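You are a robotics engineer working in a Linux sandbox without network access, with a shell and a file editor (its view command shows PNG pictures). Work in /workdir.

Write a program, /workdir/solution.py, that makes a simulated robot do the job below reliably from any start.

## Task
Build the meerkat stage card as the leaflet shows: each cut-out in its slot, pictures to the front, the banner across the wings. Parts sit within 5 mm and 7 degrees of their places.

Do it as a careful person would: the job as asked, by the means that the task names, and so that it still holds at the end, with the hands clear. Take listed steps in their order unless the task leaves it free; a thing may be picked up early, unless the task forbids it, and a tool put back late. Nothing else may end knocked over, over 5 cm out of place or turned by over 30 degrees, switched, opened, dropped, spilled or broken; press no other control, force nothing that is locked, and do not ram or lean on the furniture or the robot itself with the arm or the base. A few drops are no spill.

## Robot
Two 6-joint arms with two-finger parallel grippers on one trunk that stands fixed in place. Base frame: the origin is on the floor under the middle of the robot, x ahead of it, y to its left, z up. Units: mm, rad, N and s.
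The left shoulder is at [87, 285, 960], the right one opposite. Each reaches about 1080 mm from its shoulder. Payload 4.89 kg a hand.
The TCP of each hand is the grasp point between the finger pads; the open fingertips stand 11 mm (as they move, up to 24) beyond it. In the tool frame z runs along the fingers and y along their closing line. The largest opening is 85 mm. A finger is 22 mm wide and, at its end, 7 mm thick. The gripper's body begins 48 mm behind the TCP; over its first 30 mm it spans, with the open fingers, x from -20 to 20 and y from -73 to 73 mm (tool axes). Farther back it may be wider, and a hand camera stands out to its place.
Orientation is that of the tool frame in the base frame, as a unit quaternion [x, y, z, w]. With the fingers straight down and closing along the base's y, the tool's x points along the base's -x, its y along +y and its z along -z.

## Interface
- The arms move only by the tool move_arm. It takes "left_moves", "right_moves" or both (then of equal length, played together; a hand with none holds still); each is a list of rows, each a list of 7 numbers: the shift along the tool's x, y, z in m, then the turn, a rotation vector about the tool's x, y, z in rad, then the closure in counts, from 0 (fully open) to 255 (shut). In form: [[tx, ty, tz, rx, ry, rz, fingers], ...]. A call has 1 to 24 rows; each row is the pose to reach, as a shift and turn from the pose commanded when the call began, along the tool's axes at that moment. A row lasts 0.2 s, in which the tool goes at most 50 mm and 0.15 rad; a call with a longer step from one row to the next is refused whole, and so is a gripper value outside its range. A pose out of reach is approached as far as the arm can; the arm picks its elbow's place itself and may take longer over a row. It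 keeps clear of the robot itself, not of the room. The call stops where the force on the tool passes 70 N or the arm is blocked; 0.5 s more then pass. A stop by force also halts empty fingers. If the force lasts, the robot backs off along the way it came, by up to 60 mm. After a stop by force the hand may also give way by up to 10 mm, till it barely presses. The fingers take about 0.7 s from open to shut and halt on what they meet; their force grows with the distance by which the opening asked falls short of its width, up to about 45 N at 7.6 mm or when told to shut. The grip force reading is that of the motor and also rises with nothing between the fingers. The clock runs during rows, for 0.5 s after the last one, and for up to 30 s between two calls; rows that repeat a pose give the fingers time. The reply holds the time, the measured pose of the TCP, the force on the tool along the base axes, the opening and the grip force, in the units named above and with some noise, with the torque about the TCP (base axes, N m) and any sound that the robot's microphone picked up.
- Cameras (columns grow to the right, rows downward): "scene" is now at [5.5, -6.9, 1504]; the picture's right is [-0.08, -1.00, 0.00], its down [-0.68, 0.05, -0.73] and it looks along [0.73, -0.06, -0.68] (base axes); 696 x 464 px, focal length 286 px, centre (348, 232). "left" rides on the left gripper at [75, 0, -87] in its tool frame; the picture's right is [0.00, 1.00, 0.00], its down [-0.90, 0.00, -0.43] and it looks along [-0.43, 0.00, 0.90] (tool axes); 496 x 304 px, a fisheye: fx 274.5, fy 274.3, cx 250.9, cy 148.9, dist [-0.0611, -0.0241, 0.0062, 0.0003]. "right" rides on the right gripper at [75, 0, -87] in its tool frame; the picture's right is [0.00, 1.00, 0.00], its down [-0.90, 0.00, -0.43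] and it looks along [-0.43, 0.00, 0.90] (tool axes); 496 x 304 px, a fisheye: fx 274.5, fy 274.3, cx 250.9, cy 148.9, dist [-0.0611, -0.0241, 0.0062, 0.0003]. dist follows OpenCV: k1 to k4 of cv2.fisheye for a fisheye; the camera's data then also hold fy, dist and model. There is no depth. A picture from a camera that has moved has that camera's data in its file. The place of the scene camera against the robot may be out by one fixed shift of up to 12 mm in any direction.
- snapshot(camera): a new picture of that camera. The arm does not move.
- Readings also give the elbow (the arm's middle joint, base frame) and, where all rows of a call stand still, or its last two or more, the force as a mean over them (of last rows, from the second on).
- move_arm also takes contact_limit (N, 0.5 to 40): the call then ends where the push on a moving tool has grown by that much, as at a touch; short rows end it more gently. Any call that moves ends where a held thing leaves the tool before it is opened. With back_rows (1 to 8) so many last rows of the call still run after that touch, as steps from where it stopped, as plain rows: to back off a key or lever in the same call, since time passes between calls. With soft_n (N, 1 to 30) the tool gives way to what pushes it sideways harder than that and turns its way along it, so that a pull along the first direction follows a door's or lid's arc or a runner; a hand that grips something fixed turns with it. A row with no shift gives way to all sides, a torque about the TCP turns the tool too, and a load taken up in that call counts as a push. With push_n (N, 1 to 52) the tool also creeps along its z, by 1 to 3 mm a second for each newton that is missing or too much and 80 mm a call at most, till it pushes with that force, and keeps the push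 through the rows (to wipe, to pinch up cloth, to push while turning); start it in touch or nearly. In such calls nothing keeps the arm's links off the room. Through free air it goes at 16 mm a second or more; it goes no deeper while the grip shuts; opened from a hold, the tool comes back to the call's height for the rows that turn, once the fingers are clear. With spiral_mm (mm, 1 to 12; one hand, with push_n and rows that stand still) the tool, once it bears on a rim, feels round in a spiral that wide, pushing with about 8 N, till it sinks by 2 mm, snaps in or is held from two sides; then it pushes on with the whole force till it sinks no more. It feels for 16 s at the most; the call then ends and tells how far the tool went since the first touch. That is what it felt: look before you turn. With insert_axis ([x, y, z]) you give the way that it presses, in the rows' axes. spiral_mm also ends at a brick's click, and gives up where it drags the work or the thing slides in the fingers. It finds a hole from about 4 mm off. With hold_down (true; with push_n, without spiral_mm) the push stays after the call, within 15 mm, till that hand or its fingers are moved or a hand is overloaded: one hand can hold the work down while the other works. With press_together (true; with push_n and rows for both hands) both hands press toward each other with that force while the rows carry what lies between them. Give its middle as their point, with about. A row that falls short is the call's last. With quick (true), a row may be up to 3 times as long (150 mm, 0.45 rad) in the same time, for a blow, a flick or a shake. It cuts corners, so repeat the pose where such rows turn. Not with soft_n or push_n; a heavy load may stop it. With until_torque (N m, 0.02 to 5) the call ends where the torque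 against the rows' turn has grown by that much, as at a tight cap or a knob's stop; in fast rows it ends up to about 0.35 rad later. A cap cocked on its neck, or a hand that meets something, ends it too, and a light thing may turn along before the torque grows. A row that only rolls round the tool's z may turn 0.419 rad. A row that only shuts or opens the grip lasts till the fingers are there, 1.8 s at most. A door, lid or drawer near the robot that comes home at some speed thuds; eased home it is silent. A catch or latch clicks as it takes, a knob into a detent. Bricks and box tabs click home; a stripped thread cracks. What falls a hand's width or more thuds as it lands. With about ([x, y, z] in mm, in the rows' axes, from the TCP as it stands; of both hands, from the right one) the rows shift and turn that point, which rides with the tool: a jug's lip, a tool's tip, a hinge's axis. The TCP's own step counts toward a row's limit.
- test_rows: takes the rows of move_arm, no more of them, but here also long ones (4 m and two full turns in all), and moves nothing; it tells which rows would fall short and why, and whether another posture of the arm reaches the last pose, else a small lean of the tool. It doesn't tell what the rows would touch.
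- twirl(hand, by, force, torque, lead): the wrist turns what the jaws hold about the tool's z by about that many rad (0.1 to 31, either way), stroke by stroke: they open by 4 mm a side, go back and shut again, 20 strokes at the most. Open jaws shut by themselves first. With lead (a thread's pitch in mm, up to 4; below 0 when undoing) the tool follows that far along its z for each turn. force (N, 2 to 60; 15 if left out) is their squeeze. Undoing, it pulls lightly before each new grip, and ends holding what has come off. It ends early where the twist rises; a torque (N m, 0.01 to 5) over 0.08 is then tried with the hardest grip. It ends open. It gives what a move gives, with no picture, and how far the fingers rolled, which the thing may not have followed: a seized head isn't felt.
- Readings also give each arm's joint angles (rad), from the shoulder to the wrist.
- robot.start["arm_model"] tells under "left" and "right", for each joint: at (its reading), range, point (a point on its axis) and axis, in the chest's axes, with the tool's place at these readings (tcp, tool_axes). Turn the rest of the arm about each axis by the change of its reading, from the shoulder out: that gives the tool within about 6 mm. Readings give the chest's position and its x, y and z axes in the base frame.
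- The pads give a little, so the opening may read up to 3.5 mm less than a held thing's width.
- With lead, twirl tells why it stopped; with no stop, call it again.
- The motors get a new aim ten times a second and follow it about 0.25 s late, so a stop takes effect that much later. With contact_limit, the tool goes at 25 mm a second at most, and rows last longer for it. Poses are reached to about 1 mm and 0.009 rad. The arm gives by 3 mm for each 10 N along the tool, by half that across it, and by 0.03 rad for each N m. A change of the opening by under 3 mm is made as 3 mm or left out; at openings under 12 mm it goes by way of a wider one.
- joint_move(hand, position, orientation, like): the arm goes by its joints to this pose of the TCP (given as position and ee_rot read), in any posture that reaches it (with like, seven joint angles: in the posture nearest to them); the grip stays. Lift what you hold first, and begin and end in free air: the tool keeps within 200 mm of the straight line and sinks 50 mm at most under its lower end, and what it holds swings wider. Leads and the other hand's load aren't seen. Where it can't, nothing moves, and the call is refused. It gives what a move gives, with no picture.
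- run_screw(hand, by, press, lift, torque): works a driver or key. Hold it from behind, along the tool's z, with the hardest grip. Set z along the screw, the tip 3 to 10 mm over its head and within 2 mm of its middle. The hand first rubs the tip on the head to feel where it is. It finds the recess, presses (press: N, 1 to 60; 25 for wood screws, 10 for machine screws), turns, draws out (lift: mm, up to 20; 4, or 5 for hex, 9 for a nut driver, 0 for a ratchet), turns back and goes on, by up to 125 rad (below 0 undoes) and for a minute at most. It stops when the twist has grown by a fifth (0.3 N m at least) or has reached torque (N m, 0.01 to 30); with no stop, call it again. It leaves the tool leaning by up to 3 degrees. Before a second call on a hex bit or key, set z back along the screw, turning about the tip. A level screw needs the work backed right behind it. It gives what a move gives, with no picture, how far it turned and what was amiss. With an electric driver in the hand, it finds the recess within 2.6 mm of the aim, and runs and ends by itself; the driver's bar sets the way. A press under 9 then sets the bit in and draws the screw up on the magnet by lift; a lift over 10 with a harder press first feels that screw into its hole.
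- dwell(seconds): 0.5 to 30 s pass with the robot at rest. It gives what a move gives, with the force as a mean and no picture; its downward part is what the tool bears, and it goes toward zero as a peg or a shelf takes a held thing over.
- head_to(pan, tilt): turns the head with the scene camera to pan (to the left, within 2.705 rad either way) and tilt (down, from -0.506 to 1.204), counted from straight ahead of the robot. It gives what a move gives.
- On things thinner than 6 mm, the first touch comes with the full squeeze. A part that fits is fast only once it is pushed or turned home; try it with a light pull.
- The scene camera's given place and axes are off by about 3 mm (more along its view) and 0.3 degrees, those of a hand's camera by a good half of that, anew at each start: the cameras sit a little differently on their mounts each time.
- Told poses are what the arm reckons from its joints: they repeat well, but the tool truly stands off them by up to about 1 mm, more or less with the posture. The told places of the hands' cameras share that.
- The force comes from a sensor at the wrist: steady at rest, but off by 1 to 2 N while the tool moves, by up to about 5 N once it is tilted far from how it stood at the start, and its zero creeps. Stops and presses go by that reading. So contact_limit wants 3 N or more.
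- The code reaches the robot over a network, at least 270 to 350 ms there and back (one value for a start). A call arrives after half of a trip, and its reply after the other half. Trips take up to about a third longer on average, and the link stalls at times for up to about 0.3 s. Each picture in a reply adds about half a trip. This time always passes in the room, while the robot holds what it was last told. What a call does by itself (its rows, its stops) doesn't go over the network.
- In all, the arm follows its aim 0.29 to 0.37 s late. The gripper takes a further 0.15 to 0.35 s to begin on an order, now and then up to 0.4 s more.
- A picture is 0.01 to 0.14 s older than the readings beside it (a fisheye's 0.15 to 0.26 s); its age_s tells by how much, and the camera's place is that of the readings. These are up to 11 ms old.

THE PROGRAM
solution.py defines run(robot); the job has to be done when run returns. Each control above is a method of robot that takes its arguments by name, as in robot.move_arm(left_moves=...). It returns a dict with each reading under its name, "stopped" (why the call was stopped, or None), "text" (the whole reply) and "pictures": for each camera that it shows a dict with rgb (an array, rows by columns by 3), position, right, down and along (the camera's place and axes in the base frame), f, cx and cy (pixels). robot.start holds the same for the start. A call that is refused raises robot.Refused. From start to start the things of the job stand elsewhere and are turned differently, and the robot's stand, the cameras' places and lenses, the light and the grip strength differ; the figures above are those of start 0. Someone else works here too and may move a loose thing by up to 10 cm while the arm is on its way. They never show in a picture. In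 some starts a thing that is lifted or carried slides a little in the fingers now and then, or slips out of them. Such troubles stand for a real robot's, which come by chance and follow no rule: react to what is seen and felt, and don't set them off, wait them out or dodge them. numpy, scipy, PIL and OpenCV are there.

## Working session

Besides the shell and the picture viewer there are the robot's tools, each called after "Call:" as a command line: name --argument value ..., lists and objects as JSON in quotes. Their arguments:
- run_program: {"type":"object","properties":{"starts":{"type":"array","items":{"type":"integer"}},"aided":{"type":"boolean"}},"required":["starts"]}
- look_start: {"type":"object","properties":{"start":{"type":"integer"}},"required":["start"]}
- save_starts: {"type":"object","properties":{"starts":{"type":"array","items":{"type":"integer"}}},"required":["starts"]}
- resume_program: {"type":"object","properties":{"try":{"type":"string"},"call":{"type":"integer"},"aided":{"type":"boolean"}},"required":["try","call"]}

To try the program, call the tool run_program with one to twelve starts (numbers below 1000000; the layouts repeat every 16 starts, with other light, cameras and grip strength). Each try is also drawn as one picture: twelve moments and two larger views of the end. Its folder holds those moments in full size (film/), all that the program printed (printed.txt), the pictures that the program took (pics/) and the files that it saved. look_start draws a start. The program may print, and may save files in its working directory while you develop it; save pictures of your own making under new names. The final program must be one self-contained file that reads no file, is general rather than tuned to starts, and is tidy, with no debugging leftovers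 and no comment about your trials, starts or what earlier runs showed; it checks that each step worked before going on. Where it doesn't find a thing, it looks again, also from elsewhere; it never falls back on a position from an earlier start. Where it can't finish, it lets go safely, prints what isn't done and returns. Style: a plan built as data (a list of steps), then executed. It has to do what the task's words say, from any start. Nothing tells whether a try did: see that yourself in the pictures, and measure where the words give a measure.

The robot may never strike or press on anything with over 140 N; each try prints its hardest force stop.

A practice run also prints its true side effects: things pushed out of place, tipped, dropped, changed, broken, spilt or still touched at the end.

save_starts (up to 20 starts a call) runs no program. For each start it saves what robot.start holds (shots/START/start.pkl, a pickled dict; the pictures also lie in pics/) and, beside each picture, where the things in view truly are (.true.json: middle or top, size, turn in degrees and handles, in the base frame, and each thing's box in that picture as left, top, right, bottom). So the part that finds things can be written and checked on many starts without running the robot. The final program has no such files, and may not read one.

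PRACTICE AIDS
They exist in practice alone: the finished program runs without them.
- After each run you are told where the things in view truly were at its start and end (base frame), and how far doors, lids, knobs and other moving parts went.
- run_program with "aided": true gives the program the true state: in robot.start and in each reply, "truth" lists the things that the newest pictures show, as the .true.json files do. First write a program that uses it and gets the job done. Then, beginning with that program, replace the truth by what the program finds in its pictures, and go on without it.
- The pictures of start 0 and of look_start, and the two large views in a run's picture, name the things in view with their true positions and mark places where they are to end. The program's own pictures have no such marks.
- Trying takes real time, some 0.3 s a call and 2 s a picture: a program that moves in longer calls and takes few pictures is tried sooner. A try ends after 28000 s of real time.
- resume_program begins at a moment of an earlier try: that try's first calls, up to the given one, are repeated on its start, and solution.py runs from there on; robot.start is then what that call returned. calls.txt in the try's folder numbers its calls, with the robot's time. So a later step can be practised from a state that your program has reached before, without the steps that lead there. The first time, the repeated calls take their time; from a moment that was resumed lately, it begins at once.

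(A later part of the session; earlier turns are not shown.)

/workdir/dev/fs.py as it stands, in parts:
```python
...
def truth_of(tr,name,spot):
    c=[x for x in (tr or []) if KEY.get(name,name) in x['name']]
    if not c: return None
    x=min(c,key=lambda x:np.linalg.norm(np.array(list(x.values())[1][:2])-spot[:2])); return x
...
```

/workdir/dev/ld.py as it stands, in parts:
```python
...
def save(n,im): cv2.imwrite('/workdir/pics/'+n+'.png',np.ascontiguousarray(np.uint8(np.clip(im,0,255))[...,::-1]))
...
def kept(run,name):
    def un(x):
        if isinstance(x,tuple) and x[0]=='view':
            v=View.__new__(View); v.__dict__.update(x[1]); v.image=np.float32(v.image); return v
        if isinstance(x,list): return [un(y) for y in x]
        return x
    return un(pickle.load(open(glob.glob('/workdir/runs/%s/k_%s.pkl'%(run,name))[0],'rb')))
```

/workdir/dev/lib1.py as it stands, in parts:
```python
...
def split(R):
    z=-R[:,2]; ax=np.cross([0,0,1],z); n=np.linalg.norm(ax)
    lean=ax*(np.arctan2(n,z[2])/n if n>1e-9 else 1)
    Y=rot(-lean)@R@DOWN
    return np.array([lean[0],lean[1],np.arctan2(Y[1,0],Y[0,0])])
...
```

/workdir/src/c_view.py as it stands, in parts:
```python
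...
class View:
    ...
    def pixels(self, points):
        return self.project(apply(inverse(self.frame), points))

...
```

Call:
run_program --starts '[65,69,70,73]' --aided true

```text
start 65: the program ran to its end; ended at 1341 s after 503 calls; force stops 0; side effects: none; picture: runs/021_start65/film.png
truly, at the start (base frame, mm): sky panel middle [915.0, 275.0, 807.0], turned -90.0 degrees; sun cut-out middle [860.0, 235.0, 800.0], turned -90.0 degrees; high dune cut-out middle [805.0, -335.0, 777.0], turned -90.0 degrees; low dune cut-out middle [750.0, 230.0, 772.0], turned -90.0 degrees; tree cut-out middle [860.0, -240.0, 793.0], turned -90.0 degrees; termite mound cut-out middle [805.0, 275.0, 781.0], turned -90.0 degrees; trotting meerkat cut-out middle [750.0, 330.0, 777.0], turned -90.0 degrees; standing meerkat cut-out middle [805.0, 337.0, 790.0], turned -90.0 degrees; meerkat pup cut-out middle [695.0, 213.0, 771.0], turned -90.0 degrees; grass cut-out middle [695.0, 335.0, 762.0], turned -90.0 degrees; grass cut-out middle [805.0, -225.0, 762.0], turned -90.0 degrees; boulder cut-out middle [695.0, 275.0, 762.0], turned -90.0 degrees; aloe cut-out middle [805.0, 213.0, 768.0], turned -90.0 degrees; purple wing middle [860.0, 335.0, 811.0], turned -90.0 degrees; purple wing middle [860.0, -350.0, 811.0], turned -90.0 degrees; greeting banner middle [750.0, -295.0, 763.0], turned -90.0 degrees
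truly, at the end (base frame, mm): sky panel middle [898.0, 0.0, 807.0], turned -90.0 degrees; sun cut-out middle [870.0, -48.0, 800.0], turned -90.0 degrees; high dune cut-out middle [842.0, 48.0, 777.0], turned -90.0 degrees; low dune cut-out middle [842.0, -48.0, 772.0], turned -90.0 degrees; tree cut-out middle [814.0, 57.0, 793.0], turned -91.0 degrees; termite mound cut-out middle [814.0, -68.0, 781.0], turned -90.0 degrees; trotting meerkat cut-out middle [786.0, 56.0, 777.0], turned -89.0 degrees; standing meerkat cut-out middle [786.0, 0.0, 790.0], turned -90.0 degrees; meerkat pup cut-out middle [786.0, -46.0, 771.0], turned -90.0 degrees; grass cut-out middle [756.0, 70.0, 762.0], turned -90.0 degrees; grass cut-out middle [756.0, -70.0, 762.0], turned -90.0 degrees; boulder cut-out middle [756.0, 24.0, 762.0], turned -90.0 degrees; aloe cut-out middle [756.0, -22.0, 768.0], turned -90.0 degrees; purple wing middle [756.0, 110.0, 811.0], turned 0.0 degrees; purple wing middle [756.0, -110.0, 811.0], turned -180.0 degrees; greeting banner middle [756.0, 0.0, 867.0], turned -90.0 degrees
set up the sun: the sun slipped out of the fingers
set up the low dune: the low dune slipped out of the fingers
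set up the termite mound: the termite mound slipped out of the fingers
set up the standing meerkat: the standing meerkat slipped out of the fingers
set up the grass: the grass slipped out of the fingers
The stage card is built.

start 69: the program ran to its end; ended at 2215 s after 848 calls; force stops 0; side effects: none; picture: runs/021_start69/film.png
truly, at the start (base frame, mm): sky panel middle [915.0, 325.0, 807.0], turned -90.0 degrees; sun cut-out middle [860.0, 285.0, 800.0], turned -90.0 degrees; high dune cut-out middle [805.0, -285.0, 777.0], turned -90.0 degrees; low dune cut-out middle [750.0, 280.0, 772.0], turned -90.0 degrees; tree cut-out middle [860.0, -190.0, 793.0], turned -90.0 degrees; termite mound cut-out middle [805.0, 325.0, 781.0], turned -90.0 degrees; trotting meerkat cut-out middle [750.0, 380.0, 777.0], turned -90.0 degrees; standing meerkat cut-out middle [805.0, 387.0, 790.0], turned -90.0 degrees; meerkat pup cut-out middle [695.0, 263.0, 771.0], turned -90.0 degrees; grass cut-out middle [695.0, 385.0, 762.0], turned -90.0 degrees; grass cut-out middle [805.0, -175.0, 762.0], turned -90.0 degrees; boulder cut-out middle [695.0, 325.0, 762.0], turned -90.0 degrees; aloe cut-out middle [805.0, 263.0, 768.0], turned -90.0 degrees; purple wing middle [860.0, 385.0, 811.0], turned -90.0 degrees; purple wing middle [860.0, -300.0, 811.0], turned -90.0 degrees; greeting banner middle [750.0, -245.0, 763.0], turned -90.0 degrees
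truly, at the end (base frame, mm): sky panel middle [885.0, 50.0, 807.0], turned -87.0 degrees; sun cut-out middle [859.0, 2.0, 800.0], turned -87.0 degrees; high dune cut-out middle [826.0, 96.0, 777.0], turned -87.0 degrees; low dune cut-out middle [688.0, 54.0, 741.0], turned -101.0 degrees; tree cut-out middle [800.0, 104.0, 793.0], turned -87.0 degrees; termite mound cut-out middle [804.0, -21.0, 781.0], turned -87.0 degrees; trotting meerkat cut-out middle [770.0, 102.0, 777.0], turned -87.0 degrees; standing meerkat cut-out middle [788.0, 80.0, 801.0], turned -86.0 degrees; meerkat pup cut-out middle [775.0, 0.0, 771.0], turned -87.0 degrees; grass cut-out middle [740.0, 113.0, 762.0], turned -87.0 degrees; grass cut-out middle [746.0, -27.0, 762.0], turned -87.0 degrees; boulder cut-out middle [742.0, 67.0, 762.0], turned -87.0 degrees; aloe cut-out middle [744.0, 22.0, 768.0], turned -87.0 degrees; purple wing middle [737.0, 156.0, 811.0], turned 3.0 degrees; purple wing middle [749.0, -66.0, 811.0], turned -177.0 degrees; greeting banner middle [639.0, 42.0, 741.0], turned 95.0 degrees
set up the low dune: the low dune slipped out of the fingers
set up the low dune: the fingers missed the low dune
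set up the low dune: the other hand can't take over the low dune
set up the low dune: the other hand can't take over the low dune
set up the low dune: the other hand can't take over the low dune
set up the trotting meerkat: the trotting meerkat slipped out of the fingers
set up the trotting meerkat: the trotting meerkat slipped out of the fingers
set up the meerkat pup: the meerkat pup slipped out of the fingers
set up the standing meerkat: the standing meerkat slipped out of the fingers
set up the standing meerkat: the fingers missed the standing meerkat
set up the standing meerkat: the fingers missed the standing meerkat
set up the standing meerkat: the fingers missed the standing meerkat
set up the standing meerkat: the fingers missed the standing meerkat
set up the banner: the banner slipped out of the fingers
set up the banner: the banner doesn't go into its slot
set up the banner: the banner doesn't go into its slot
set up the banner: the banner doesn't go into its slot
set up the banner: the fingers missed the banner
The stage card is built.

start 70: the program ran to its end; ended at 1300 s after 505 calls; force stops 0; side effects: none; picture: runs/021_start70/film.png
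truly, at the start (base frame, mm): sky panel middle [915.0, 225.0, 807.0], turned -90.0 degrees; sun cut-out middle [860.0, 185.0, 800.0], turned -90.0 degrees; high dune cut-out middle [805.0, -385.0, 777.0], turned -90.0 degrees; low dune cut-out middle [750.0, 180.0, 772.0], turned -90.0 degrees; tree cut-out middle [860.0, -290.0, 793.0], turned -90.0 degrees; termite mound cut-out middle [805.0, 225.0, 781.0], turned -90.0 degrees; trotting meerkat cut-out middle [750.0, 280.0, 777.0], turned -90.0 degrees; standing meerkat cut-out middle [805.0, 287.0, 790.0], turned -90.0 degrees; meerkat pup cut-out middle [695.0, 163.0, 771.0], turned -90.0 degrees; grass cut-out middle [695.0, 285.0, 762.0], turned -90.0 degrees; grass cut-out middle [805.0, -275.0, 762.0], turned -90.0 degrees; boulder cut-out middle [695.0, 225.0, 762.0], turned -90.0 degrees; aloe cut-out middle [805.0, 163.0, 768.0], turned -90.0 degrees; purple wing middle [860.0, 285.0, 811.0], turned -90.0 degrees; purple wing middle [860.0, -400.0, 811.0], turned -90.0 degrees; greeting banner middle [750.0, -345.0, 763.0], turned -90.0 degrees
truly, at the end (base frame, mm): sky panel middle [898.0, -51.0, 807.0], turned -90.0 degrees; sun cut-out middle [870.0, -98.0, 800.0], turned -90.0 degrees; high dune cut-out middle [842.0, -2.0, 777.0], turned -90.0 degrees; low dune cut-out middle [842.0, -98.0, 772.0], turned -90.0 degrees; tree cut-out middle [814.0, 8.0, 793.0], turned -90.0 degrees; termite mound cut-out middle [814.0, -117.0, 781.0], turned -90.0 degrees; trotting meerkat cut-out middle [786.0, 6.0, 777.0], turned -90.0 degrees; standing meerkat cut-out middle [786.0, -50.0, 790.0], turned -90.0 degrees; meerkat pup cut-out middle [786.0, -96.0, 771.0], turned -90.0 degrees; grass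 cut-out middle [756.0, 20.0, 762.0], turned -90.0 degrees; grass cut-out middle [756.0, -120.0, 762.0], turned -90.0 degrees; boulder cut-out middle [756.0, -26.0, 762.0], turned -90.0 degrees; aloe cut-out middle [756.0, -72.0, 768.0], turned -90.0 degrees; purple wing middle [756.0, 61.0, 811.0], turned 0.0 degrees; purple wing middle [756.0, -160.0, 811.0], turned 180.0 degrees; greeting banner middle [756.0, -49.0, 867.0], turned -90.0 degrees
set up the high dune: the high dune slipped out of the fingers
set up the trotting meerkat: the trotting meerkat slipped out of the fingers
set up the wing: the wing slipped out of the fingers
set up the banner: the banner slipped out of the fingers
The stage card is built.

start 73: the program ran to its end; ended at 1916 s after 703 calls; force stops 0; side effects: none; picture: runs/021_start73/film.png
truly, at the start (base frame, mm): sky panel middle [965.0, 275.0, 807.0], turned -90.0 degrees; sun cut-out middle [910.0, 235.0, 800.0], turned -90.0 degrees; high dune cut-out middle [855.0, -335.0, 777.0], turned -90.0 degrees; low dune cut-out middle [800.0, 230.0, 772.0], turned -90.0 degrees; tree cut-out middle [910.0, -240.0, 793.0], turned -90.0 degrees; termite mound cut-out middle [855.0, 275.0, 781.0], turned -90.0 degrees; trotting meerkat cut-out middle [800.0, 330.0, 777.0], turned -90.0 degrees; standing meerkat cut-out middle [855.0, 337.0, 790.0], turned -90.0 degrees; meerkat pup cut-out middle [745.0, 213.0, 771.0], turned -90.0 degrees; grass cut-out middle [745.0, 335.0, 762.0], turned -90.0 degrees; grass cut-out middle [855.0, -225.0, 762.0], turned -90.0 degrees; boulder cut-out middle [745.0, 275.0, 762.0], turned -90.0 degrees; aloe cut-out middle [855.0, 213.0, 768.0], turned -90.0 degrees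; purple wing middle [910.0, 335.0, 811.0], turned -90.0 degrees; purple wing middle [910.0, -350.0, 811.0], turned -90.0 degrees; greeting banner middle [800.0, -295.0, 763.0], turned -90.0 degrees
truly, at the end (base frame, mm): sky panel middle [948.0, 0.0, 807.0], turned -90.0 degrees; sun cut-out middle [920.0, -48.0, 800.0], turned 90.0 degrees; high dune cut-out middle [892.0, 48.0, 777.0], turned -90.0 degrees; low dune cut-out middle [892.0, -48.0, 772.0], turned -90.0 degrees; tree cut-out middle [864.0, 58.0, 793.0], turned -90.0 degrees; termite mound cut-out middle [864.0, -68.0, 781.0], turned -90.0 degrees; trotting meerkat cut-out middle [836.0, 56.0, 777.0], turned -90.0 degrees; standing meerkat cut-out middle [836.0, 0.0, 790.0], turned -90.0 degrees; meerkat pup cut-out middle [836.0, -46.0, 771.0], turned -90.0 degrees; grass cut-out middle [806.0, 70.0, 762.0], turned -90.0 degrees; grass cut-out middle [806.0, -70.0, 762.0], turned -90.0 degrees; boulder cut-out middle [806.0, 24.0, 762.0], turned -89.0 degrees; aloe cut-out middle [806.0, -22.0, 768.0], turned -89.0 degrees; purple wing middle [806.0, 110.0, 811.0], turned -180.0 degrees; purple wing middle [742.0, -33.0, 741.0], turned 179.0 degrees; greeting banner middle [673.0, 150.0, 741.0], turned -73.0 degrees
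set up the sun: the sun slipped out of the fingers
set up the tree: the tree slipped out of the fingers
set up the trotting meerkat: the trotting meerkat slipped out of the fingers
set up the aloe: the aloe slipped out of the fingers
set up the wing: the wing slipped out of the fingers
set up the banner: the banner slipped out of the fingers
set up the banner: the right hand has no free way
set up the banner: the right hand has no free way
set up the banner: the right hand has no free way
set up the banner: the fingers can't get at the banner where it lies
The stage card is built.
```

```bash
cd /workdir; python3 dev/res.py 021_start69; python3 dev/res.py 021_start73
```

```text
# 021_start69 [844 2210s 
  low dune: <125 take r -40> **131 sabotage low dune **133 T:low dune slipped out of the fingers (0.26 -9 4 141) (0.18 -15 -20 -37) **148 guess 0.53 0.86 [819 46 759] [0. 0. 1.] **160 guess 0.67 0.85 [819 46 759] [-0. 0. 1.] **160 true [[[819, 47, 759], -97, 90]] **160 rescue width 54 fingers [ 0. 0. -1.] tips [ 4.16 11 -3.89] <160 take l 180> **167 T:fingers missed the low dune (0.19 -4 -24 7) **181 guess 0.57 0.88 [790 41 759] [0. 0. 1.] **193 guess 0.56 0.86 [790 41 759] [0. 0. 1.] **193 true [[[790, 42, 759], -96, 90]] **193 rescue width 54 fingers [ 0. -0. -1.] tips [ 5. 13 -3.8 ] <193 take l 180> **199 T:other hand can't take over the low dune **203 GIVEN UP set up the low dune
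  termite m: <203 take l 0> **213 plinth again 0.97 [ 2.7 -14 -0.3 0.22 -0.22 47] (0.88 0 -0 -3) (0.82 0 -0 8) v0 (0.66 0 -0 5)
  trotting : <240 take l -40> **246 T:trotting meerkat slipped out of the fingers (0.92 1 0 -6) <260 take l -40> **265 sabotage trotting meerkat **267 T:trotting meerkat slipped out of the fingers (0.33 20 15 129) (0.22 5 -16 213) **281 guess 0.31 0.6 [763 187 773] [-0.99 0. 0.13] **293 guess 0.48 0.65 [762 185 776 ] [-0.99 0.12 0.08] **293 true [[[763, 187, 777], -87, 81]] **293 rescue width 3.0 fingers [-0.11 0.38 -0.92] tips [-3.93 -0.64 0. ] <293 take l 60> <298 pass r -40> (0.9 -1 1 28) (0.84 0 -1 14) v7 v3 v1 (0.91 -1 0 -2)
  meerkat p: <321 take l 0> **327 sabotage meerkat pup **329 T:meerkat pup slipped out of the fingers (0.89 1 1 25)
  standing : <343 take l 0> **348 sabotage standing meerkat **350 T:standing meerkat slipped out of the fingers (0.21 11 -3 -283) (0.36 -12 -4 290) **364 guess 0.44 0.33 [681 57 750] [ 0.3 -0.16 -0.94] **376 guess 0.49 0.39 [679 53 741] [-0. -0. -1.] **376 true [[[787, 80, 802], -87, 16]] (0.25 8 -5 -45) (0.34 -13 -8 288) **388 guess 0.4 0.38 [684 62 755] [ 0.73 -0.04 -0.69] **400 guess 0.48 0.39 [679 53 741] [-0. -0. -1.] **400 true [[[787, 80, 802], -87, 16]] **400 rescue width 42 fingers [ 0. -0. -1.] tips [ 6.64 -1.72 1.13] <400 take r 180> **408 T:fingers missed the standing meerkat (0.38 -12 -9 268) **422 guess 0.45 0.47 [688 51 754] [ 0.61 -0.19 -0.77] **434 guess 0.48 0.37 [682 50 741] [-0. -0. -1.] **434 true [[[787, 80, 802], -87, 16]] (0.52 -12 -6 245) **446 guess 0.46 0.4 [682 50 741] [-0. -0. -1.] **458 guess 0.47 0.39 [682 50 741] [-0. -0. -1.] **458 true [[[787, 80, 802], -87, 16]] **458 rescue width 41 fingers [ 0. -0. -1.] tips [11 61 0.89] <458 take l 180> **465 T:fingers missed the standing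 meerkat (0.5 -13 -7 244) **479 guess 0.48 0.38 [685 55 741] [-0. -0. -1.] **491 guess 0.47 0.39 [685 55 741] [-0. -0. -1.] **491 true [[[787, 80, 802], -87, 16]] (0.56 -14 -6 235) **503 guess 0.48 0.41 [685 55 741] [-0. -0. -1.] **515 guess 0.47 0.38 [685 55 741] [-0. 0. -1.] **515 true [[[787, 80, 802], -87, 16]] **515 rescue width 42 fingers [ 0. 0. -1.] tips [ 9.7 -4.29 1.13] <515 take r 180> **522 T:fingers missed the standing meerkat (0.5 -19 2 83) **536 guess 0.46
  banner: <703 take r 0> **708 sabotage banner **710 T:banner slipped out of the fingers (0.56 -2 -23 -2) **724 guess 0.6 0.89 [ 731 -243 759] [ 0. -0. -1.] **736 guess 0.71 0.64 [ 731 -243 759] [0. 0. 1.] **736 true [[[731, -244, 759], -90, 90]] **736 rescue width 38 fingers [ 0. -0. -1.] tips [-14 5. 0.26] <736 take r 180> <742 pass l -10> (0.96 -12 0 -4) <745 pass l -10> (0.98 0 -0 0) (0.63 14 -1 4) (0.64 -1 -0 1) v14 v14 v14 v14 v14 **774 T:banner doesn't go into its slot (0.48 -0 0 -5) (0.52 -0 0 -5) v14 v14 v14 v15 v15 (0.67 0 -0 3) v14 v14 v14 v14 v14 (0.42 -1 -22 3) (0.4 10 20 -41) **825 guess 0.61 0.95 [635 39 741] [0. 0. 1.] **837 guess 0.54 0.97 [634 39 741] [-0. 0. -1.] **837 true [[[635, 40, 741], 93, 90]] **837 rescue width 38 fingers [ 0. -0. -1.] tips [-14 5. 0.26] <837 take l 180> **844 T:fingers missed the banner **844 GIVEN UP set up the banner
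# 021_start73 [699 1901s 
  sun: <66 take l 40> **71 sabotage sun **73 T:sun slipped out of the fingers (0.31 18 -6 209) (0.25 8 15 276) **87 guess 0.37 0.8 [912 105 770] [ 0.94 0.33 -0.07] **99 guess 0.5 0.77 [912 105 770] [ 0.94 0.33 -0.06] **99 true [[[914, 106, 771], -90, 72]] **99 rescue width 3.0 fingers [-0.06 -0.48 -0.87] tips [-3.86 51 0. ] <99 take l -100> <105 pass r -30> (0.76 0 -0 12) (0.85 -2 1 -1) v13 v-0 (0.92 -0 0 -2)
  tree: <187 take r -20> **193 sabotage tree **195 T:tree slipped out of the fingers (0.27 29 -7 268) (0.51 -40 15 -325) **209 guess 0.25 0.64 [870 -81 803] [-0.05 0.9 -0.43] **221 guess 0.26 0.67 [871 -80 803] [-0.05 0.9 -0.43] **221 true [[[869, -81, 804], -100, 24]] (0.31 34 14 148) (0.42 -50 12 -283) **233 guess 0.17 0.72 [869 -81 802] [-0.08 0.91 -0.4 ] **245 guess 0.28 0.54 [869 -82 804] [-0.08 0.9 -0.44] **245 true [[[869, -81, 804], -100, 24]] (0.32 -38 8 -123) (0.39 -46 13 -284) **257 guess 0.27 0.59 [872 -80 803] [-0.11 0.88 -0.47] **269 guess 0.26 0.67 [870 -80 803] [-0.04 0.9 -0.43] **269 true [[[869, -81, 804], -100, 24]] (0.35 9 -14 -301) **281 guess 0.18 0.56 [ 799 -236 803] [ 0.49 -0.85 -0.18] **293 guess 0.14 0.44 [ 808 -220 780] [-0.95 0.31 -0.02] **293 true [[[869, -81, 804], -100, 24]] **293 rescue width 3.0 fingers [ 0.43 -0.04 -0.9 ] tips [ 1.29 70 0. ] <293 take l 0> (0.83 -1 3 -37) (0.82 0 0 3) v1 (0.81 1 0 0)
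  trotting : <310 take l 60> **315 sabotage trotting meerkat **317 T:trotting meerkat slipped out of the fingers (0.9 -2 0 -8) <331 take l 60> (0.88 0 -0 14) v0 (0.9 -0 0 -5)
  aloe: <389 take l -10> **394 sabotage aloe **396 T:aloe slipped out of the fingers (0.35 6 -1 26) (0.49 -10 -0 105) **410 guess 0.31 0.73 [843 139 769] [0.87 0.48 0.11] **422 guess 0.37 0.55 [843 137 766] [ 0.99 -0.11 0.02] **422 true [[[843, 140, 770], -88, 58]] (0.29 7 -1 53) (0.38 -9 -0 129) **434 guess 0.38 0.78 [840 139 770] [-0.86 0.51 0.02] **446 guess 0.33 0.68 [841 139 770] [-0.86 0.51 0.03] **446 true [[[843, 140, 770], -88, 58]] **446 rescue width 3.0 fingers [-0.03 -0.01 -1. ] tips [-2.34 1.2 0. ] <446 take l 60> <451 pass r -20> (0.87 0 -1 -12) (0.84 -0 1 28) v14 v1 (0.86 -0 -0 2)
  wing: <508 take l 0> **514 sabotage wing **516 T:wing slipped out of the fingers (0.22 -38 -10 -173) (0.32 -0 -14 122) **530 guess 0.76 0.94 [808 175 760] [-0. 0. 1.] **542 guess 0.85 0.94 [808 175 760] [-0. 0. 1.] **542 true [[[808, 176, 759], -46, 90], [[910, -350, 811], -90, 0]] **542 rescue width 38 fingers [ 0. -0. -1.] tips [ 0. 50 -0.26] <542 take l 180> <548 pass r 70> (0.99 -0 -1 -8) <556 pass l 0> (0.87 1 4 4) (1.0 -1 -1 -6) v-0 (0.68 -1 -0 13) <577 take r 0> (1.0 -2 -0 -3) v0 (0.96 -0 0 2)
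  banner: <593 take r 0> **598 sabotage banner **600 T:banner slipped out of the fingers (0.34 -6 -24 1) **614 guess 0.38 0.52 [ 790 -268 775] [-0. -0.87 -0.49] **626 guess 0.41 0.46 [ 802 -273 778] [-0. -0.99 -0.15] **626 true [[[806, -157, 848], -90, 37]] (0.46 -13 -24 1) **638 guess 0.16 0.47 [ 611 -186 736] [0. 0.1 1. ] (0.57 -10 -24 2) (0.4 14 2 5) **650 guess 0.34 0.68 [ 613 -159 747] [-0. -0.38 0.93] **662 guess 0.5 0.25 [ 646 -201 748] [-0. -0.52 0.85] **662 true [[[806, -157, 848], -90, 37]] **662 rescue width 3.0 fingers [-0.14 -0.34 -0.93] tips [ 0.38 -2.31 0. ] <662 take r 160> <668 pass l 50> **668 T:right hand has no free way <668 pass l 50> (0.46 -4 -25 26) (0.54 -5 21 -22) **687 guess 0.13 0.55 [611 19 736] [-0. 0.08 -1. ] **699 guess 0.5 0.53 [744 24 742] [-0. 0. -1.] **699 true [[[673, 150, 741], -73, 90]] **699 T:fingers can't get at the banner where it lies **699 GIVEN UP set up the banner
```

```bash
cd /workdir && f=runs/021_start69/dev.txt; for k in '160 ' '193 ' '837 '; do sed -n "/^\[$k[0-9]*s\] == take/,/TROUBLE/p" $f | grep "mv" | tail -n +3 | cut -c7-190 | head -6; echo; done; grep -h -B3 "mv . 1 .* gap [2-7][0-9]\.. *$" runs/021_start{65,70,73}/dev.txt | grep -A1 "contact_limit': 4" | grep -v "^--" | cut -c7-150 | head -20
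```

```text
mv l 11 [816.8  42.  779.3] err [-0.  -0.5 -0.1 -2.8 -0.1  2.4] f [ 0.6 -2.  -0.3] gap 65.2 {'contact_limit': 8} 
mv l 9 [817.1  42.  775.6] err [0.3 0.  3.8 0.  0.  0. ] f [ 0.4 -2.   0.6] gap 65.2 {'contact_limit': 4} stopped in row 8 (left hand): the force on the tool changed by as much as was 
mv l 1 [822.3  41.7 785.1] err [  5.2  -0.3   9.5  -5.5 -46.9  -7. ] f [ 0.6 -2.2  0.2] gap 2.8  stopped in row 1 (left hand): the held thing left the tool; the commanded pose is now t
mv l 1 [821.4  41.4 784.2] err [-0.9 -0.3 -0.9  2.9  0.1 -2.8] f [-2.8 -1.8 -1.9] gap 64.8  
mv l 8 [817.8  42.6 825.3] err [ 1.   0.1  0.9 -5.7 -0.2 -0.4] f [ 1.4 -1.8 -0.9] gap 65.2  

mv l 11 [789.2  35.9 779. ] err [-0.4 -0.3 -0.5 -4.   4.4 -0.4] f [ 0.8 -2.   0.1] gap 64.4 {'contact_limit': 8} 
mv l 9 [789.2  35.7 775.8] err [ 0.  -0.2  4.3 -1.5 -1.3  2.8] f [ 0.  -1.5  1.4] gap 64.4 {'contact_limit': 4} stopped in row 7 (left hand): the force on the tool changed by as much a
mv l 1 [789.5  35.7 778.3] err [ 0.3  0.   2.5 -1.5 -1.4 -2.8] f [-1.2 -0.8  7.4] gap 55.2  
mv l 8 [789.4  35.8 806.4] err [-0.1  0.1 -2.4  1.3 -1.5  0. ] f [ 0.7 -1.6 -0.6] gap 55.2  

mv l 12 [635.5  24.9 764.7] err [-0.2  0.2 -0.4  0.   0.  -8. ] f [ 1.5 -1.8  0.8] gap 48.0 {'contact_limit': 8} 
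mv l 9 [635.7  24.8 763.9] err [ 0.2 -0.1  6.7  0.1 -2.8 -0. ] f [ 1.3 -1.8  1.5] gap 48.4 {'contact_limit': 4} stopped in row 5 (left hand): the force on the tool changed by as much a
mv l 1 [636.2  24.8 766.8] err [ 0.5  0.   2.9 -0.1  5.7  2.8] f [ 1.  -1.5  7.9] gap 0.0  
mv l 1 [636.7  24.8 766.1] err [ 0.5  0.  -0.7 -0.  -0.  -2.8] f [ 1.  -1.8  0.5] gap 48.0  
mv l 8 [634.1  24.9 807.6] err [-1.6  0.2 -2.5 -0.1  2.8  1.9] f [ 1.5 -1.7  0.5] gap 48.0  

mv l 9 [800.4 142.9 770.5] err [-0.5 -0.4  0.4  0.4 -0.3 -1.4] f [-1.6  1.4 -0.5] gap 64.8 {'contact_limit': 4} 
mv l 1 [800.6 144.  772.1] err [ 0.2  1.1  1.6  2.7  2.1 -3.4] f [-2.   1.2  3.4] gap 54.0  
mv l 9 [802.2 142.6 774.1] err [-0.  -0.1 -0.3  0.   0.   0. ] f [0.7 0.2 0.1] gap 52.8 {'contact_limit': 4} 
mv l 1 [802.3 142.5 774.1] err [ 0.1 -0.1  0.  -0.1  5.7  0. ] f [0.6 0.2 0.2] gap 42.0  
mv r 9 [ 774.6 -185.3  776.7] err [-0.1  0.3  1.7  0.   0.   0. ] f [-1.   0.9  3.1] gap 52.4 {'contact_limit': 4} 
mv r 1 [ 775.1 -184.9  778.7] err [ 0.5  0.4  2.   8.  -4.1 -8. ] f [1.1 2.4 6.8] gap 42.0  
mv r 9 [ 777.4 -369.1  778.6] err [-0.1  0.2  2.8  0.   0.   0. ] f [-0.6 -0.2  0.5] gap 48.0 {'contact_limit': 4} stopped in row 8 (right hand)
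mv r 1 [ 778.1 -369.2  780.1] err [ 0.7 -0.1  1.5  0.  -2.8 -0. ] f [-0.8 -0.7  4.5] gap 38.0  
mv l 9 [810. 177. 780.] err [ 0.2 -0.3  3.2  0.   0.   0. ] f [0.  0.4 1.4] gap 48.1 {'contact_limit': 4} stopped in row 8 (left hand): the forc
mv l 1 [810.4 176.9 781.6] err [ 0.4 -0.1  1.6 -0.3 -4.5  0. ] f [-0.6  0.3  4.6] gap 38.1  
mv r 24 [724.3  -0.1 809.2] err [-0.5 -0.2 -0.   1.4  4.3 -0.3] f [-0.4 -1.5 -1.1] gap 4.1 {'contact_limit': 4} 
mv r 1 [725.2  -0.1 809.5] err [ 0.4 -0.2  0.3  1.4  4.3 -0.3] f [-0.9 -0.9 -1.2] gap 4.1 {'contact_limit': 4} 
mv r 1 [725.    0.1 809.6] err [-0.2  0.2  0.1 -8.5 -0.1  0. ] f [-0.6 -1.1 -1. ] gap 34.0  
```

```bash
cd /workdir && cat > dev/v3.py <<'E'
# python3 dev/v3.py run key [key...] : crops of kept search views round the truth
exec(open('/workdir/dev/fs.py').read())
rows=[]
for a in sys.argv[1:]:
    run,key,*H=a.split(':'); H=int(H[0]) if H else 90
    views,name,spot,pl,racks,parts,tr=kept(run+'*',key+'*'); t=truth_of(tr,name,spot); c=np.array(t['centre'],float) if t else np.r_[spot,760]
    row=[]
    for v in views[:6]:
        q=np.int32(np.clip(v.pixels(c),(H,H),(496-H,304-H)))
        row.append(cv2.resize(np.uint8(v.image[q[1]-H:q[1]+H,q[0]-H:q[0]+H])[::-1,::-1],(240,240),interpolation=cv2.INTER_CUBIC))
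    while len(row)<6: row.append(row[0]*0)
    rows.append(np.hstack(row))
save('a',np.vstack(rows))
E
python3 dev/v3.py 021_start69:160_sec 021_start69:736_sec:150 021_start73:099_sec 021_start73:614_sea:150
```

```text
(no output)
```

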